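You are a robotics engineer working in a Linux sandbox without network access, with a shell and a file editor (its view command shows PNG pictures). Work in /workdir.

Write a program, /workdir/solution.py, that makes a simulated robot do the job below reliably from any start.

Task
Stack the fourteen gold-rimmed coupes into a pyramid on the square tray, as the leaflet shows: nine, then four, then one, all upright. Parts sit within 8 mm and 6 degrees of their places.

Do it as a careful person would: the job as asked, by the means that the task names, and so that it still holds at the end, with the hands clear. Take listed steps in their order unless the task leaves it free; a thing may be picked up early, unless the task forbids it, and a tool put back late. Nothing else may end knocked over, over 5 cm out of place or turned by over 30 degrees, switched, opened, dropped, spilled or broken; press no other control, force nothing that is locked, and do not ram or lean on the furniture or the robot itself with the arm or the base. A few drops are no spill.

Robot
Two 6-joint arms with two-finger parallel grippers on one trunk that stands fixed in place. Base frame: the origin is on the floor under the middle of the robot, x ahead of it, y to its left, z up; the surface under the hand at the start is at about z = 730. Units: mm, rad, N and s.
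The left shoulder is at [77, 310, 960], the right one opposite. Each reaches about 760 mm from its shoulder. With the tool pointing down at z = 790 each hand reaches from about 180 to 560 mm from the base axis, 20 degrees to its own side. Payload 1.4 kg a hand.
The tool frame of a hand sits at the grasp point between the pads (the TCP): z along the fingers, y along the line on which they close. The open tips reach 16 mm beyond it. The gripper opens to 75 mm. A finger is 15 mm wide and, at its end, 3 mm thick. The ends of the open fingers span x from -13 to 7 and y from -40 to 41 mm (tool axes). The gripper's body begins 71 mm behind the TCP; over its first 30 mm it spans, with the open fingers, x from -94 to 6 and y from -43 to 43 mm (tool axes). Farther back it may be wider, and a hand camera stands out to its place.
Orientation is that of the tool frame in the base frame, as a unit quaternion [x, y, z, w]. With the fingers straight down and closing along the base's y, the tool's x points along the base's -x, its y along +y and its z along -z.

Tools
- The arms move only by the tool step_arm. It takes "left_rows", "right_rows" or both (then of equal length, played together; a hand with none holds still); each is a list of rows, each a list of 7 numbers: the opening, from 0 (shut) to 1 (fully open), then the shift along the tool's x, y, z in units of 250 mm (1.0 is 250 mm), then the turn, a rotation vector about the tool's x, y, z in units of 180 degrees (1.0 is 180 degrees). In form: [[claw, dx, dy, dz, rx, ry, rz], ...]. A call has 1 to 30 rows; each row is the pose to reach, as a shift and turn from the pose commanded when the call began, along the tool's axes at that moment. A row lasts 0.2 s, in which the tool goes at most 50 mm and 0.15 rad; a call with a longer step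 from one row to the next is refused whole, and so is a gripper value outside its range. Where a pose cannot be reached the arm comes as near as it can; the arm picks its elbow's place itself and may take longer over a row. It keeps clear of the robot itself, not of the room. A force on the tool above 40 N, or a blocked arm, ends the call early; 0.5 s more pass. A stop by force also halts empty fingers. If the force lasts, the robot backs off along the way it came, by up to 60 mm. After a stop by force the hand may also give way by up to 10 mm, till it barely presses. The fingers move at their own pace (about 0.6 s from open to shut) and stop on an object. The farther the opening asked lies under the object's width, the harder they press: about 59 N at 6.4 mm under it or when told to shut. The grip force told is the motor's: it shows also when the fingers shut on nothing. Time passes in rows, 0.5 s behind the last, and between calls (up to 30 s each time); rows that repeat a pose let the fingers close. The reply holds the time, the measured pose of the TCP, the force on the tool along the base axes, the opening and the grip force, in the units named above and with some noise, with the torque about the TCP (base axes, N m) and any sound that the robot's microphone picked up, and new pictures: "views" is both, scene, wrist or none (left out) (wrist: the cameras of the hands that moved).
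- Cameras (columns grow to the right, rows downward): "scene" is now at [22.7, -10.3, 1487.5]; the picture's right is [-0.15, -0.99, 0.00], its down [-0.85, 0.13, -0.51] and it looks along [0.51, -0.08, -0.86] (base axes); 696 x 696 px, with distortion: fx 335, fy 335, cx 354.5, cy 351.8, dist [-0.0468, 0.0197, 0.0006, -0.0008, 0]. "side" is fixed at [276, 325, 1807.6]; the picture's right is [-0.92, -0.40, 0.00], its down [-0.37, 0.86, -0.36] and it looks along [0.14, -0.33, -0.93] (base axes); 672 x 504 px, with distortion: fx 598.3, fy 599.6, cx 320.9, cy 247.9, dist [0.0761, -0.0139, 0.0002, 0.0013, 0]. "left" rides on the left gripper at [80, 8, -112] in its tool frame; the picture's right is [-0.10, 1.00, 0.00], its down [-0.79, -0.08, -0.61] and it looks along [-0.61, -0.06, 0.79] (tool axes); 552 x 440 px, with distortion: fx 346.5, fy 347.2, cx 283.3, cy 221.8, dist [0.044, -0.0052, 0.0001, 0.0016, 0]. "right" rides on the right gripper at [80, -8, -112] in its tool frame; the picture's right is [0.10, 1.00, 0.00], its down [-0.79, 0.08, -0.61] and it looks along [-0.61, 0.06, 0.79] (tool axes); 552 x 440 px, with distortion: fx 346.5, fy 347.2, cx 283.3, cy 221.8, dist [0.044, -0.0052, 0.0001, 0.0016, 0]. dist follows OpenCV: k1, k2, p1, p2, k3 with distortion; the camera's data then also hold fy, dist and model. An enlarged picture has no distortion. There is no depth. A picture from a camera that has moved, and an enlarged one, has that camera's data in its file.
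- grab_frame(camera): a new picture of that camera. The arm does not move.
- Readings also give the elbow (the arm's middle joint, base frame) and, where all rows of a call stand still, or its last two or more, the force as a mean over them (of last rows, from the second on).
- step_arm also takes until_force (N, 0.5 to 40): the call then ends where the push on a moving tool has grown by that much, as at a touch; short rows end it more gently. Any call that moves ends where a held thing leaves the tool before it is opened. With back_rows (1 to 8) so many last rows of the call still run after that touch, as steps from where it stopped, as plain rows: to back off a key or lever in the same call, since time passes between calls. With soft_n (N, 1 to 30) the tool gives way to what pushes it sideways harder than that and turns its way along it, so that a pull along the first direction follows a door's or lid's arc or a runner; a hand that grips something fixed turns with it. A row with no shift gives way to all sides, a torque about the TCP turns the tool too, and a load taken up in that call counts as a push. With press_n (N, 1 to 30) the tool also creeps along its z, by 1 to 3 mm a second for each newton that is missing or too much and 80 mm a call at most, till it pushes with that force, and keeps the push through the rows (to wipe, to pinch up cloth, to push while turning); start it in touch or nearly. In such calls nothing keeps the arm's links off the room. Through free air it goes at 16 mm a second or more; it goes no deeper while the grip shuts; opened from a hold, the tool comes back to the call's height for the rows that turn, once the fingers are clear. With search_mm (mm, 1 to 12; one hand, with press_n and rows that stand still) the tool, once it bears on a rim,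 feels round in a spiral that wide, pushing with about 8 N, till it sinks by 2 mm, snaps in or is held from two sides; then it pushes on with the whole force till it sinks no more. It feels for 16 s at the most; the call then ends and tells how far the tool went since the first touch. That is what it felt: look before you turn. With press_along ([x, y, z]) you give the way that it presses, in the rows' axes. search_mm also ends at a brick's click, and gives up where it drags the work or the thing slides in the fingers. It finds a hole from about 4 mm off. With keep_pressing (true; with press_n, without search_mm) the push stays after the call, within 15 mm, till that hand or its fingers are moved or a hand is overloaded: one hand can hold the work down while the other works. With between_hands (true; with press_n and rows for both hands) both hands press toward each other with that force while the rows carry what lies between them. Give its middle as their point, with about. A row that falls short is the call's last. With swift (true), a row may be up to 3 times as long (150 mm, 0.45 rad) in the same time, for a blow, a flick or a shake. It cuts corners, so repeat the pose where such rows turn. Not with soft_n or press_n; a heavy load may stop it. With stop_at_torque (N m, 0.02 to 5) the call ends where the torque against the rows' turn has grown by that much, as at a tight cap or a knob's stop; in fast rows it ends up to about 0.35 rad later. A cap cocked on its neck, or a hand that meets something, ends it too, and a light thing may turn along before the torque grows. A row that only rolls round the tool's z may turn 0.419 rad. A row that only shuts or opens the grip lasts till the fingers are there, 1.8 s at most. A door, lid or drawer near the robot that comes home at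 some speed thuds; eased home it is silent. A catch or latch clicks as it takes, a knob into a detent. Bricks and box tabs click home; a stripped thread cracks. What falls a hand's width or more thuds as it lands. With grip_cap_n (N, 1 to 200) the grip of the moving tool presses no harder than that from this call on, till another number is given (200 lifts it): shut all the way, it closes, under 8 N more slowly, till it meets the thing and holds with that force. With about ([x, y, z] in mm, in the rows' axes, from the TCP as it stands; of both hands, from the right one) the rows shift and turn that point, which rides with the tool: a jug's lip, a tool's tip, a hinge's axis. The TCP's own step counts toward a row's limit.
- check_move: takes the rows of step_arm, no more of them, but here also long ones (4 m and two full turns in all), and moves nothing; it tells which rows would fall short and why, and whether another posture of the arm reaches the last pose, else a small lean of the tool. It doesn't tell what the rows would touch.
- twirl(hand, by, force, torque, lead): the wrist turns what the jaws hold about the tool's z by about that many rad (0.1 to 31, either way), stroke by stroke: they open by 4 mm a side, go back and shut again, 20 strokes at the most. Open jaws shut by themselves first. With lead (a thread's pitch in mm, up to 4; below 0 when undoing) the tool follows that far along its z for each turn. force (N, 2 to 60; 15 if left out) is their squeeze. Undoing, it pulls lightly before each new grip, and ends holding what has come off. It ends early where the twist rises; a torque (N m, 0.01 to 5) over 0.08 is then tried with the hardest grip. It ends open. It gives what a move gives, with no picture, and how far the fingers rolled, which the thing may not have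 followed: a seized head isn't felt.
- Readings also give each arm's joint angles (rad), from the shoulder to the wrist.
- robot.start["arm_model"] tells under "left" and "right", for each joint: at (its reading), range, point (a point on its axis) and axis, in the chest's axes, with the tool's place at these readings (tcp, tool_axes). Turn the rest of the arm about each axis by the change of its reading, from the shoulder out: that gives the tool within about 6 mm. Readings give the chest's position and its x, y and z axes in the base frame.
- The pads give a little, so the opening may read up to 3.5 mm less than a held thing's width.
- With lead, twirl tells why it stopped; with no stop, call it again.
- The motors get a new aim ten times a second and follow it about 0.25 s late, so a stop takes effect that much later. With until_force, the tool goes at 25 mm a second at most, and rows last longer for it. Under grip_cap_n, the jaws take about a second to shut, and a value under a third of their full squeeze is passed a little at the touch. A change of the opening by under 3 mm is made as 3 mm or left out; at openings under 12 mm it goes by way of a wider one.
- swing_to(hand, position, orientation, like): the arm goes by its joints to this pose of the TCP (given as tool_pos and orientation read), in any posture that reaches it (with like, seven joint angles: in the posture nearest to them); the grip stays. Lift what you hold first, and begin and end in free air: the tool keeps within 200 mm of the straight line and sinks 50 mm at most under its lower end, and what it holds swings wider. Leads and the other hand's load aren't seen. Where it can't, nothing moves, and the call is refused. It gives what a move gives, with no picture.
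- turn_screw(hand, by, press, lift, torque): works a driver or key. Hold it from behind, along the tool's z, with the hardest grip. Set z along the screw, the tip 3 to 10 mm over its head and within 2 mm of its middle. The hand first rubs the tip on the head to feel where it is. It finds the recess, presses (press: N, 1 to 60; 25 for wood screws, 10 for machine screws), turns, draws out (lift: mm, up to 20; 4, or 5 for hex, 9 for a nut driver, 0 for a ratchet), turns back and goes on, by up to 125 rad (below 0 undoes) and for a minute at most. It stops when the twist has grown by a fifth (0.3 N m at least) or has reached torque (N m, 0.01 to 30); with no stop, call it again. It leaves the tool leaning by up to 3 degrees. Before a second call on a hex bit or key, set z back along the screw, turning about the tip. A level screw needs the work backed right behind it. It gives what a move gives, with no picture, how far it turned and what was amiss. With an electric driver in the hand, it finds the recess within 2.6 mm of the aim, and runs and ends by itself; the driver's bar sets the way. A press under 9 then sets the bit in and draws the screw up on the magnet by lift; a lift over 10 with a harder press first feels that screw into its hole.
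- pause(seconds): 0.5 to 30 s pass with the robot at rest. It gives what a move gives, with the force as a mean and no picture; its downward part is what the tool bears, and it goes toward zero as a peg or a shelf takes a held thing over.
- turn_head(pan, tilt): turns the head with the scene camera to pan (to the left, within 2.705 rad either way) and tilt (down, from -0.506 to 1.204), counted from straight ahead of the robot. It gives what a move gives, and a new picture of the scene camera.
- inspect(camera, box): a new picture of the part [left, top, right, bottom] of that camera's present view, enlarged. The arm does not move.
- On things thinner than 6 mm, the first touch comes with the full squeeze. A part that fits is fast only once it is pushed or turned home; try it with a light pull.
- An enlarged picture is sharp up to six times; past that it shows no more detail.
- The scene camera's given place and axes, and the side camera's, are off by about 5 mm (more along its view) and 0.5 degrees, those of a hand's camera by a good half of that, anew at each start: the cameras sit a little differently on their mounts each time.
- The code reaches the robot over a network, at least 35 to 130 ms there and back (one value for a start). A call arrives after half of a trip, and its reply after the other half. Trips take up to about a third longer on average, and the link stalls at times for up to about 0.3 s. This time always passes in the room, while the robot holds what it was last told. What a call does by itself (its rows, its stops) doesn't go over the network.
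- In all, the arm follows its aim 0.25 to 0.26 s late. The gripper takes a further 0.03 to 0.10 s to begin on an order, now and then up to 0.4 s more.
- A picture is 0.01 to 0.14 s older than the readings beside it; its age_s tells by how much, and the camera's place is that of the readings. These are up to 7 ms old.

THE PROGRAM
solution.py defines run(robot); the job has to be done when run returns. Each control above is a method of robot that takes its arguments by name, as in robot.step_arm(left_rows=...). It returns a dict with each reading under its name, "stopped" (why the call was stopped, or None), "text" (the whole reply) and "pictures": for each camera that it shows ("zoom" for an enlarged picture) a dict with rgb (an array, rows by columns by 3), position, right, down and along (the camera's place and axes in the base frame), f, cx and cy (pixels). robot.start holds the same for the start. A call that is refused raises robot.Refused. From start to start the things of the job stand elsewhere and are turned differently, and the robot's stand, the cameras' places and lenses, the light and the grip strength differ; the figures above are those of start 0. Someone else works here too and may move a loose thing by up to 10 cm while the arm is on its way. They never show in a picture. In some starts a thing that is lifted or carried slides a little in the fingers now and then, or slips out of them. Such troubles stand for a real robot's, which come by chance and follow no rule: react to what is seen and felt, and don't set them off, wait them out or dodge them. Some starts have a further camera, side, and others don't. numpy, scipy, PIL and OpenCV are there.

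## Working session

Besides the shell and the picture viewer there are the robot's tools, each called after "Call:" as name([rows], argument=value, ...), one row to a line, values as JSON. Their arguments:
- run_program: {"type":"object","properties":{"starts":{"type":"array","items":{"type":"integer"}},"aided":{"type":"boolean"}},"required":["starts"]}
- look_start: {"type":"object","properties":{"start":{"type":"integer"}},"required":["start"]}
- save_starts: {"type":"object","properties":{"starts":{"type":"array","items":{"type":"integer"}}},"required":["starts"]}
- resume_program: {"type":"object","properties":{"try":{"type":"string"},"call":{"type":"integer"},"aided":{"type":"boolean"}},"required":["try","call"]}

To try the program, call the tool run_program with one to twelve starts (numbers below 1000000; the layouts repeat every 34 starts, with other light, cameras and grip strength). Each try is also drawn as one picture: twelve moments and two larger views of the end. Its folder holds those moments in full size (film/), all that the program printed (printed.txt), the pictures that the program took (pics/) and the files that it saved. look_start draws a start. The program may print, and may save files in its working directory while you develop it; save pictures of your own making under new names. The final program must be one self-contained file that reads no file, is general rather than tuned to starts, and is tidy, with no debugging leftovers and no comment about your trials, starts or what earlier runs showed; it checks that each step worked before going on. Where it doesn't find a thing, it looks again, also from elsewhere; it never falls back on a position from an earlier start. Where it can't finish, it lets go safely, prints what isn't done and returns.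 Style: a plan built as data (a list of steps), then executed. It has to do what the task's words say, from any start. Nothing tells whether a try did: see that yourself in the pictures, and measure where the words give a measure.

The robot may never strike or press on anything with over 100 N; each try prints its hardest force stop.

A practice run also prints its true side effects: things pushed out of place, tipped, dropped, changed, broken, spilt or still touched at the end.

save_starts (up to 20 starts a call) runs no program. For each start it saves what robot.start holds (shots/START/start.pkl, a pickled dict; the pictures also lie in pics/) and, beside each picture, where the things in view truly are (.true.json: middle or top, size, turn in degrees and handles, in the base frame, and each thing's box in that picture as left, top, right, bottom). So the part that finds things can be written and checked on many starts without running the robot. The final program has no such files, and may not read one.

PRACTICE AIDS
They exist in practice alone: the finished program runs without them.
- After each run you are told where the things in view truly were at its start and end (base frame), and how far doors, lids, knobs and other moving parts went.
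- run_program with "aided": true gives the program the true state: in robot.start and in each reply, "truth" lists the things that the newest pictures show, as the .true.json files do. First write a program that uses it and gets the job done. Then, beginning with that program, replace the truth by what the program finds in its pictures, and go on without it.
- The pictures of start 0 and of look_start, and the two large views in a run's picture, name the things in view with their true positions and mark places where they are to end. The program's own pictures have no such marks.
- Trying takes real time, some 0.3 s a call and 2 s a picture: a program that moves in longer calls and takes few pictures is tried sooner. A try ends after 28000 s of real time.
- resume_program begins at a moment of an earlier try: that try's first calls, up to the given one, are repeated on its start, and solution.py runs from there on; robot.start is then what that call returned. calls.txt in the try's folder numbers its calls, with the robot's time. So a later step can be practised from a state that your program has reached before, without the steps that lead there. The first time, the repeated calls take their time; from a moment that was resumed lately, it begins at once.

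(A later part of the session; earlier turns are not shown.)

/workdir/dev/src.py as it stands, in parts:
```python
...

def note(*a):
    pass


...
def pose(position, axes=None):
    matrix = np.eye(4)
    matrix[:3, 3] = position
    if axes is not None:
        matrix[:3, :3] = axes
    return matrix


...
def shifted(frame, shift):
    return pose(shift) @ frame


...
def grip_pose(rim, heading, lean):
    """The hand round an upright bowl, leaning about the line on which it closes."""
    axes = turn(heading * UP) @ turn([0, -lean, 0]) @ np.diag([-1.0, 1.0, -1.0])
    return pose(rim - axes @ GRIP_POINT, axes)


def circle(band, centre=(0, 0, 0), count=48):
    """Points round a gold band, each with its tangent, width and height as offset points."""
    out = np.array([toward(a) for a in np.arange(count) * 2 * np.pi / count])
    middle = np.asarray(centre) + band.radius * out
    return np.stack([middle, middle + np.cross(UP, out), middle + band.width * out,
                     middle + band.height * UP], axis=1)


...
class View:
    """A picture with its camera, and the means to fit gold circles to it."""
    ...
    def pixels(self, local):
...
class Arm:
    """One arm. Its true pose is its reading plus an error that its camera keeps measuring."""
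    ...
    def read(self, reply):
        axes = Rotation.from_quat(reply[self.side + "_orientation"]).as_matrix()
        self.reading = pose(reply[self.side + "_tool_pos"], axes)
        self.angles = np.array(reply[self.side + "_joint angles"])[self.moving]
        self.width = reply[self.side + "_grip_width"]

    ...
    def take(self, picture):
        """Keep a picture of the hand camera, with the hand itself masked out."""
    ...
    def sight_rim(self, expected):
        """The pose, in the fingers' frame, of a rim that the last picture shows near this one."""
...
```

Call:
run_program(starts=[0], aided=true)

```text
start 0: the program ran to its end; ended at 32 s after 212 calls; force stops 0; side effects: none; picture: runs/007_start0/film.png
truly, at the start (base frame, mm): square drip tray middle [465.0, -46.0, 737.0], turned -88.0 degrees; gold-rimmed coupe middle [293.0, 128.0, 774.0], turned -92.0 degrees; gold-rimmed coupe middle [396.0, 140.0, 774.0], turned -91.0 degrees; gold-rimmed coupe middle [497.0, 139.0, 774.0], turned -96.0 degrees; gold-rimmed coupe middle [354.0, 275.0, 774.0], turned -94.0 degrees; gold-rimmed coupe middle [440.0, 227.0, 774.0], turned -81.0 degrees; gold-rimmed coupe middle [577.0, 242.0, 774.0], turned -106.0 degrees; gold-rimmed coupe middle [484.0, 340.0, 774.0], turned -73.0 degrees; gold-rimmed coupe middle [312.0, -219.0, 774.0], turned -93.0 degrees; gold-rimmed coupe middle [401.0, -242.0, 774.0], turned -86.0 degrees; gold-rimmed coupe middle [501.0, -244.0, 774.0], turned -60.0 degrees; gold-rimmed coupe middle [336.0, -338.0, 774.0], turned -114.0 degrees; gold-rimmed coupe middle [441.0, -345.0, 774.0], turned -119.0 degrees; gold-rimmed coupe middle [642.0, -258.0, 774.0], turned -98.0 degrees;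 gold-rimmed coupe middle [392.0, -483.0, 774.0], turned -105.0 degrees; riser tube middle [520.0, -690.0, 825.0], turned -90.0 degrees
truly, at the end (base frame, mm): square drip tray middle [465.0, -46.0, 737.0], turned -88.0 degrees; gold-rimmed coupe middle [293.0, 128.0, 774.0], turned -92.0 degrees; gold-rimmed coupe middle [396.0, 140.0, 774.0], turned -91.0 degrees; gold-rimmed coupe middle [497.0, 139.0, 774.0], turned -96.0 degrees; gold-rimmed coupe middle [354.0, 275.0, 774.0], turned -94.0 degrees; gold-rimmed coupe middle [440.0, 227.0, 774.0], turned -81.0 degrees; gold-rimmed coupe middle [577.0, 242.0, 774.0], turned -106.0 degrees; gold-rimmed coupe middle [484.0, 340.0, 774.0], turned -73.0 degrees; gold-rimmed coupe middle [312.0, -219.0, 774.0], turned -93.0 degrees; gold-rimmed coupe middle [401.0, -242.0, 774.0], turned -86.0 degrees; gold-rimmed coupe middle [501.0, -244.0, 774.0], turned -60.0 degrees; gold-rimmed coupe middle [336.0, -338.0, 774.0], turned -114.0 degrees; gold-rimmed coupe middle [441.0, -345.0, 774.0], turned -119.0 degrees; gold-rimmed coupe middle [642.0, -258.0, 774.0], turned -98.0 degrees; gold-rimmed coupe middle [392.0, -483.0, 774.0], turned -105.0 degrees; red seal middle [395.0, -730.0, 752.0], turned -90.0 degrees
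 130  2 (row 1: the arm would meet the robot's body; short b
40 0 865 35 min r 290 mine 130  2 (row 1: the arm would meet the robot's body; short b
40 0 940 25 min r 190.0 mine 130 (row 2: the arm would meet the robot's body; short by 1
40 0 940 35 min r 220.0 mine 130 (row 2: the arm would meet the robot's body; short by 9
40 0 1020 25 min r 140.0 mine 130 
40 0 1020 35 min r 140.0 mine 130 
-46 0 815 25 min r 220.0 mine 135 (row 2: the arm would meet the robot's body; short by 6
-46 0 815 35 min r 290 mine 195 (row 2: the arm would meet the robot's body; short by 3
-46 0 865 25 min r 210.0 mine 130 (row 2: the arm would meet the robot's body; short by 7
-46 0 865 35 min r 210.0 mine 130 (row 2: the arm would meet the robot's body; short by 4
-46 0 940 25 min r 190.0 mine 130 (row 2: the arm would meet the robot's body; short by 1
-46 0 940 35 min r 220.0 mine 130 (row 2: the arm would meet the robot's body; short by 1
-46 0 1020 25 min r 140.0 mine 130 
-46 0 1020 35 min r 140.0 mine 130 
0 30 815 25 min r 160.0 mine 130 (row 2: the arm would meet the robot's body; short by 1
0 30 815 35 min r 240.0 mine 165 (row 2: the arm would meet the robot's body; short by 1
0 30 815 44 min r 240.0 mine 205 (row 2: the arm would meet the robot's body; short by 1
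0 30 865 25 min r 140.0 mine 130 
0 30 865 35 min r 140.0 mine 130 
0 30 865 44 min r 170.0 mine 130 (row 2: the arm would meet the robot's body; short by 1
0 30 940 25 min r 140.0 mine 130 
0 30 940 35 min r 140.0 mine 130 
0 30 940 44 min r 140.0 mine 130 
0 30 1020 25 min r 140.0 mine 130 
0 30 1020 35 min r 140.0 mine 130 
0 30 1020 44 min r 140.0 mine 130 
0 -30 815 25 min r 180.0 mine 130 (row 2: the arm would meet the robot's body; short by 7
0 -30 815 35 min r 250.0 mine 165 (row 2: the arm would meet the robot's body; short by 1
0 -30 815 44 min r 250.0 mine 205 (row 2: the arm would meet the robot's body; short by 1
0 -30 865 25 min r 160.0 mine 130 (row 2: the arm would meet the robot's body; short by 3
0 -30 865 35 min r 160.0 mine 130 (row 2: the arm would meet the robot's body; short by 1
0 -30 865 44 min r 190.0 mine 130 (row 2: the arm would meet the robot's body; short by 9
0 -30 940 25 min r 140.0 mine 130 
0 -30 940 35 min r 160.0 mine 130 (row 2: the arm would meet the robot's body; short by 4
0 -30 940 44 min r 180.0 mine 130 (row 2: the arm would meet the robot's body; short by 3
0 -30 1020 25 min r 140.0 mine 130 
0 -30 1020 35 min r 140.0 mine 130 
0 -30 1020 44 min r 140.0 mine 130
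```

```bash
cd /workdir && head -20 runs/007_start0/printed.txt | cut -c1-400; python3 dev/lay.py | head -34 | cut -c1-150
```

```text
({'stopped': None, 'text': 'every row is in reach', 'every row is in reach': '', 'truth': [{'name': 'square drip tray', 'centre': [465.0, -46.0, 737.0], 'size': [236.0, 236.0, 14.0], 'yaw': -88.0, 'tilt': 0, 'foot_top_z': [730.0, 744.0]}, {'name': 'gold-rimmed coupe', 'centre': [293.0, 128.0, 774.0], 'size': [62.0, 62.0, 88.0], 'yaw': -92.0, 'tilt': 0, 'foot_top_z': [730.0, 818.0]}, {'name': 'gold
({'stopped': None, 'text': "right hand would fall short: row 2 (row 2: the arm would meet the robot's body; short by 92.0 mm and 0.0 rad; no clear posture reaches the last pose from here)", 'right hand would fall short': "row 2 (row 2: the arm would meet the robot's body; short by 92.0 mm and 0.0 rad; no clear posture reaches the last pose from here)", 'truth': [{'name': 'square drip tray', 'centr
0 0 815 25 min r 190.0 mine 135 (row 2: the arm would meet the robot's body; short by 9
0 0 815 35 min r 260.0 mine 195 (row 2: the arm would meet the robot's body; short by 9
0 0 815 44 min r 270.0 mine 240 (row 2: the arm would meet the robot's body; short by 3
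0 0 865 25 min r 210.0 mine 130 (row 2: the arm would meet the robot's body; short by 8
0 0 865 35 min r 210.0 mine 130 (row 2: the arm would meet the robot's body; short by 6
0 0 865 44 min r 200.0 mine 135 (row 2: the arm would meet the robot's body; short by 1
0 0 940 25 min r 200.0 mine 130 (row 2: the arm would meet the robot's body; short by 6
0 0 940 35 min r 220.0 mine 130 (row 2: the arm would meet the robot's body; short by 1
0 0 940 44 min r 230.0 mine 130 (row 2: the arm would meet the robot's body; short by 1
0 0 1020 25 min r 140.0 mine 130 
0 0 1020 35 min r 140.0 mine 130 
0 0 1020 44 min r 140.0 mine 130 
40 0 815 25 min r 290 mine 135  2 (row 1: the arm would meet the robot's body; short b
40 0 815 35 min r 290 mine 195  2 (row 1: the arm would meet the robot's body; short b
40 0 865 25 min r 290 mine 130  2 (row 1: the arm would meet the robot's body; short b
40 0 865 35 min r 290 mine 130  2 (row 1: the arm would meet the robot's body; short b
40 0 940 25 min r 190.0 mine 130 (row 2: the arm would meet the robot's body; short by 1
40 0 940 35 min r 220.0 mine 130 (row 2: the arm would meet the robot's body; short by 9
0 L [289 295 372 386 425 465 520] R [264 278 345 379 383 444 583] gap 91 | L: 544 490 439 m 583 532 486 R: 510 m 536 478 l 568
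1 L [267 310 363 420 429 465 518] R [250 276 385 391 473 474 487] gap 90 | L: 515 468 425 m 561 517 479 R: 488 m 508 448 l 536
2 L [240 244 335 361 414 442 456] R [235 236 316 339 391 421 431] gap 87 | L: 476 418 363 m 509 455 404 R: 426 m 468 422 l 515
3 L [261 310 331 393 431 480 517] R [257 285 341 345 389 474 565] gap 85 | L: 549 490 433 m 580 525 472 R: 452 m 488 436 l 530
4 L [280 312 390 412 445 510 521] R [241 284 317 338 366 471 487] gap 87 | L: 556 497 441 m 588 532 480 R: 492 m 525 472 l 564
5 L [256 311 383 388 396 483 506] R [251 275 350 367 418 493 501] gap 85 | L: 553 503 457 m 596 550 508 R: 513 m 532 471 l 559
6 L [279 340 380 401 413 518 532] R [262 280 336 362 391 483 494] gap 82 | L: 553 494 437 m 584 529 476 R: 472 m 507 454 l 547
7 L [303 365 429 451 495 530 572] R [301 324 421 421 427 536 538] gap 86 | L: 569 518 470 m 611 564 520 R: 533 m 552 491 l 578
8 L [289 298 382 422 423 474 514] R [254 256 346 391 444 520 532] gap 93 | L: 540 491 447 m 584 540 500 R: 481 m 501 441 l 529
9 L [289 337 401 401 414 496 549] R [241 242 353 366 454 478 530] gap 88 | L: 513 467 426 m 560 518 481 R: 474 m 494 433 l 522
10 L [266 288 378 390 484 500 577] R [233 280 389 393 399 487 514] gap 91 | L: 555 499 446 m 591 539 491 R: 472 m 501 445 l 537
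11 L [205 258 309 341 408 418 420] R [213 234 298 323 374 421 467] gap 88 | L: 461 410 363 m 503 457 415 R: 465 m 496 441 l 533
12 L [277 334 345 394 421 504 540] R [239 267 338 363 370 494 528] gap 89 | L: 531 474 420 m 566 513 464 R: 460 m 493 440 l 533
13 L [249 325 355 378 410 496 528] R [264 271 375 383 389 489 551] gap 90 | L: 543 487 433 m 578 526 476 R: 515 m 544 488 l 579
14 L [295 320 380 392 481 489 529] R [260 275 383 396 406 491 512] gap 84 | L: 505 453 405 m 546 498 454 R: 506 m 533 475 l 565
15 L [292 319 384 399 430 483 524] R [260 275 351 372 419 453 521] gap 83 | L: 554 502 453 m 595 546 502 R: 505 m 528 468 l 558
16 L [297 315 399 406 449 526 565] R [251 253 344 344 346 474 479] gap 93 | L: 543 488 436 m 581 529 482 R: 497 m 525 468 l 559
17 L [244 301 372 386 490 514 515] R [256 282 294 376 381 525 526] gap 80 | L: 566 509 455 m 600 547 497 R: 521 m 549 492 l 583
18 L [319 369 426 471 473 547 635] R [312 313 421 435 525 532 576] gap 89 | L: 584 530 479 m 623 572 525 R: 531 m 554 493 l 582
19 L [204 208 267 309 363 439 487] R [188 203 301 302 418 454 479] gap 79 | L: 484 435 392 m 529 485 446 R: 489 m 513 454 l 544
20 L [315 328 347 437 466 591 607] R [323 337 421 422 450 512 526] gap 87 | L: 589 531 475 m 622 567 515 R: 516 m 545 489 l 580
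21 L [237 260 349 370 480 492 510] R [265 299 393 403 480 485 491] gap 82 | L: 510 450 393 m 540 484 430 R: 472 m 511 462 l 555
22 L [289 314 392 402 416 480 501] R [270 286 352 382 454 487 499] gap 82 | L: 552 493 435 m 582 526 473 R: 461 m 497 446 l 540
23 L [245 281 297 362 380 506 513] R [251 286 344 372 417 494 552] gap 87 | L: 518 470 428 m 564 520 482 R: 490 m 510 450 l 538
24 L [225 230 316 324 368 414 461] R [195 203 279 324 349 440 475] gap 86 | L: 471 422 378 m 515 470 431 R: 462 m 490 433 l 525
25 L [269 282 357 374 485 487 568] R [256 267 355 371 465 514 518] gap 86 | L: 515 457 402 m 548 494 444 R: 506 m 539 486 l 578
26 L [287 293 383 415 433 526 538] R [264 281 357 371 464 474 531] gap 82 | L: 553 506 464 m 599 556 518 R: 521 m 536 473 l 559
27 L [274 287 309 399 419 486 573] R [276 283 380 394 452 485 487] gap 82 | L: 543 487 434 m 579 526 478 R: 472 m 503 448 l 540
28 L [232 256 339 352 367 431 450] R [199 225 331 341 342 505 525] gap 85 | L: 487 429 373 m 519 466 415 R: 438 m 479 431 l 524
29 L [279 335 380 395 411 472 497] R [253 260 361 369 376 518 547] gap 87 | L: 527 473 424 m 566 517 472 R: 477 m 505 448 l 539
30 L [277 297 383 422 435 517 561] R [233 272 363 375 431 471 496] gap 93 | L: 540 486 437 m 579 530 485 R: 485 m 511 453 l 544
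31 L [265 310 315 362 408 481 503] R [248 291 372 397 410 511 530] gap 86 | L: 538 486 438 m 579 531 487 R: 492 m 516 457 l 547
32 L [296 306 371 402 408 502 559] R [264 274 362 365 419 534 545] gap 91 | L: 580 520 462 m 610 553 499 R: 512 m 544 490 l 583
33 L [266 324 379 399 477 481 498] R [241 274 340 360 363 509 519] gap 81 | L: 562 503 447 m 594 539 487 R: 490 m 522 468 l 560
```

```bash
cd /workdir && cat > dev/rec.py <<'E'
import pickle,glob,numpy as np,cv2,os
def load(run):
    calls=pickle.load(open(run+'/calls.pkl','rb'))
    files=sorted(glob.glob(run+'/pics/*.png'),key=lambda f:(int(os.path.basename(f).split('_')[0]),f))
    by={}
    for f in files: by.setdefault(os.path.basename(f)[:-4].split('_')[1],[]).append(f)
    for name,k,r in calls:
        if isinstance(r,dict):
            for c,p in r['pictures'].items():
                p['file']=by[c].pop(0) if by.get(c) else None
    return calls
def pic(call,cam=None):
    P=call[2]['pictures']; p=dict(P[cam] if cam else next(iter(P.values())))
    p['rgb']=cv2.imread(p['file'])[...,::-1].copy(); return p
def full(call):
    r=dict(call[2]); r['pictures']={c:pic(call,c) for c in r['pictures']}; return r
E
cat > dev/t10.py <<'E'
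import sys; sys.path.insert(0,'dev')
from src import *; from rec import *
np.set_printoptions(precision=2,suppress=True,linewidth=200)
calls=load('runs/006_start0')
class R: start=full(calls[0])
arms={s:Arm(R,s) for s in('left','right')}
arms['left'].fingers=pose([-.25,-2.25,-4]);arms['right'].fingers=pose([-4.75,-1.75,7])
ims=[]
for n in [30,32,33,34,36,39,83,85,86,87,90,92,102,104,105,111]:
    side=next(iter(calls[n][2]['pictures'])); a=arms[side]; a.read(calls[n][2]); p=pic(calls[n]); a.take(p)
    exp=inv(grip_pose(np.zeros(3),0,np.radians(25)))
    if n>104: exp=shifted(exp,[14,0,9])
    s1=a.sight_rim(exp); a.view=View(p); 
    import src; out=[]; src.note=lambda *x,**k:out.append((x,k))
    s2=a.sight_rim(exp); print(n,s1[:3,3],s2[:3,3],out[-1][0][1:4])
    if n in(30,33,104,105):
        im=cv2.resize(p['rgb'][...,::-1],None,fx=2,fy=2,interpolation=cv2.INTER_CUBIC)
        for u,v in a.view.pixels(out[-1][1]['local'][:,0]): cv2.circle(im,(int(2*u+1),int(2*v+1)),1,(0,0,255),-1)
        ims.append(im[220:620,310:830])
cv2.imwrite('dev/o.png',np.vstack([np.hstack(ims[:2]),np.hstack(ims[2:])]))
E
python3 dev/t10.py
```

```text
Traceback (most recent call last):
  File "/workdir/dev/t10.py", line 13, in <module>
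    s1=a.sight_rim(exp); a.view=View(p);
  File "/workdir/dev/src.py", line 626, in sight_rim
    note('   rim', len(fits), fit.hits, round(fit.share, 2), fit.x[:3], np.degrees(fit.x[3:5]), view=self.view, local=model(fit.x))
    ~~~~^^^^^^^^^^^^^^^^^^^^^^^^^^^^^^^^^^^^^^^^^^^^^^^^^^^^^^^^^^^^^^^^^^^^^^^^^^^^^^^^^^^^^^^^^^^^^^^^^^^^^^^^^^^^^^^^^^^^^^^^^^^
TypeError: note() got an unexpected keyword argument 'view'
```

View /workdir/dev/o.png

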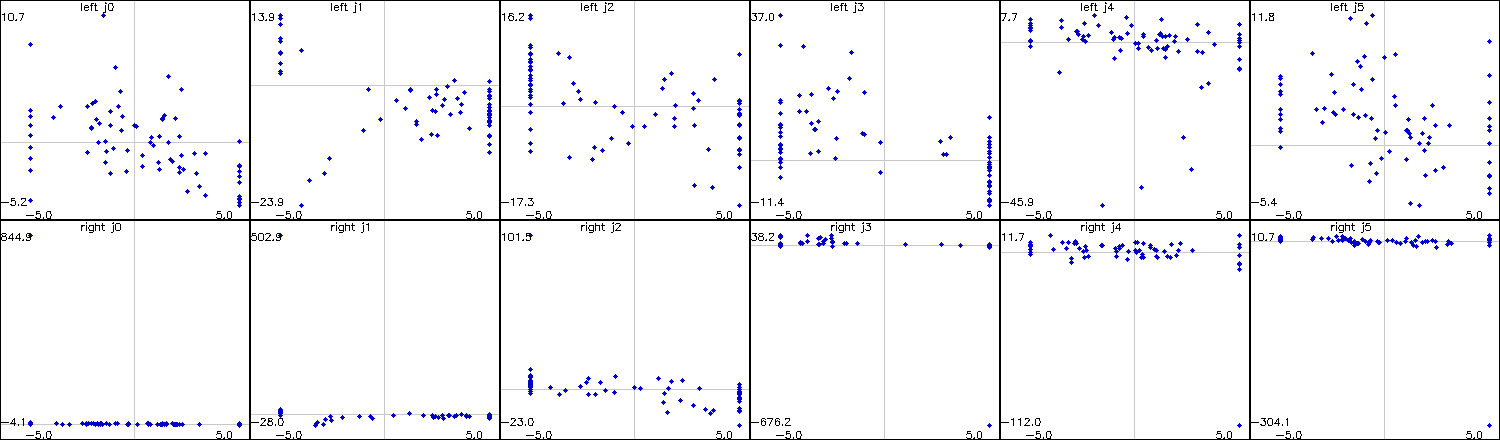

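```bash
cd /workdir && sed -i 's/^def note(\*a):/def note(*a, **k):/' dev/src.py && python3 dev/t10.py
```

```text
30 [-4.27 -0.4  -4.42] [-4.27 -0.4  -4.42] (1, 70, np.float64(0.97))
32 [-5.39 -0.21 -4.69] [-5.66 -0.16 -4.36] (1, 70, np.float64(0.97))
33 [-5.25 -0.25 -4.82] [-5.71 -0.19 -4.23] (1, 67, np.float64(0.93))
34 [-3.86 -0.28 -5.32] [-4.33 -0.23 -4.72] (1, 69, np.float64(0.96))
36 [-3.87 -0.29 -5.3 ] [-4.27 -0.25 -4.77] (1, 66, np.float64(0.92))
39 [-3.87 -0.43 -5.44] [-4.19 -0.3  -5.  ] (1, 67, np.float64(0.93))
83 [-4.23  0.69 -4.03] [-4.23  0.69 -4.03] (1, 62, np.float64(0.86))
85 [-4.27  0.27 -5.02] [-4.78  0.18 -4.4 ] (1, 64, np.float64(0.89))
86 [-5.62  0.3  -2.86] [-4.84  0.14 -4.13] (1, 55, np.float64(0.76))
87 [-4.3   0.01 -4.71] [-4.85  0.08 -4.14] (1, 63, np.float64(0.88))
90 [-2.9   0.13 -5.8 ] [-3.62  0.09 -4.89] (1, 64, np.float64(0.89))
92 [-3.08  0.15 -5.61] [-3.64  0.12 -4.93] (1, 60, np.float64(0.83))
102 [-1.74  0.64 -1.98] [-1.74  0.64 -1.98] (1, 63, np.float64(0.88))
104 [-2.21  0.49 -4.  ] [-2.77  0.4  -3.29] (1, 64, np.float64(0.89))
105 [10.96  0.83  6.69] [10.98  0.85  6.65] (1, 69, np.float64(0.96))
111 [11.    0.84  6.72] [11.08  0.86  6.55] (1, 68, np.float64(0.94))
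```

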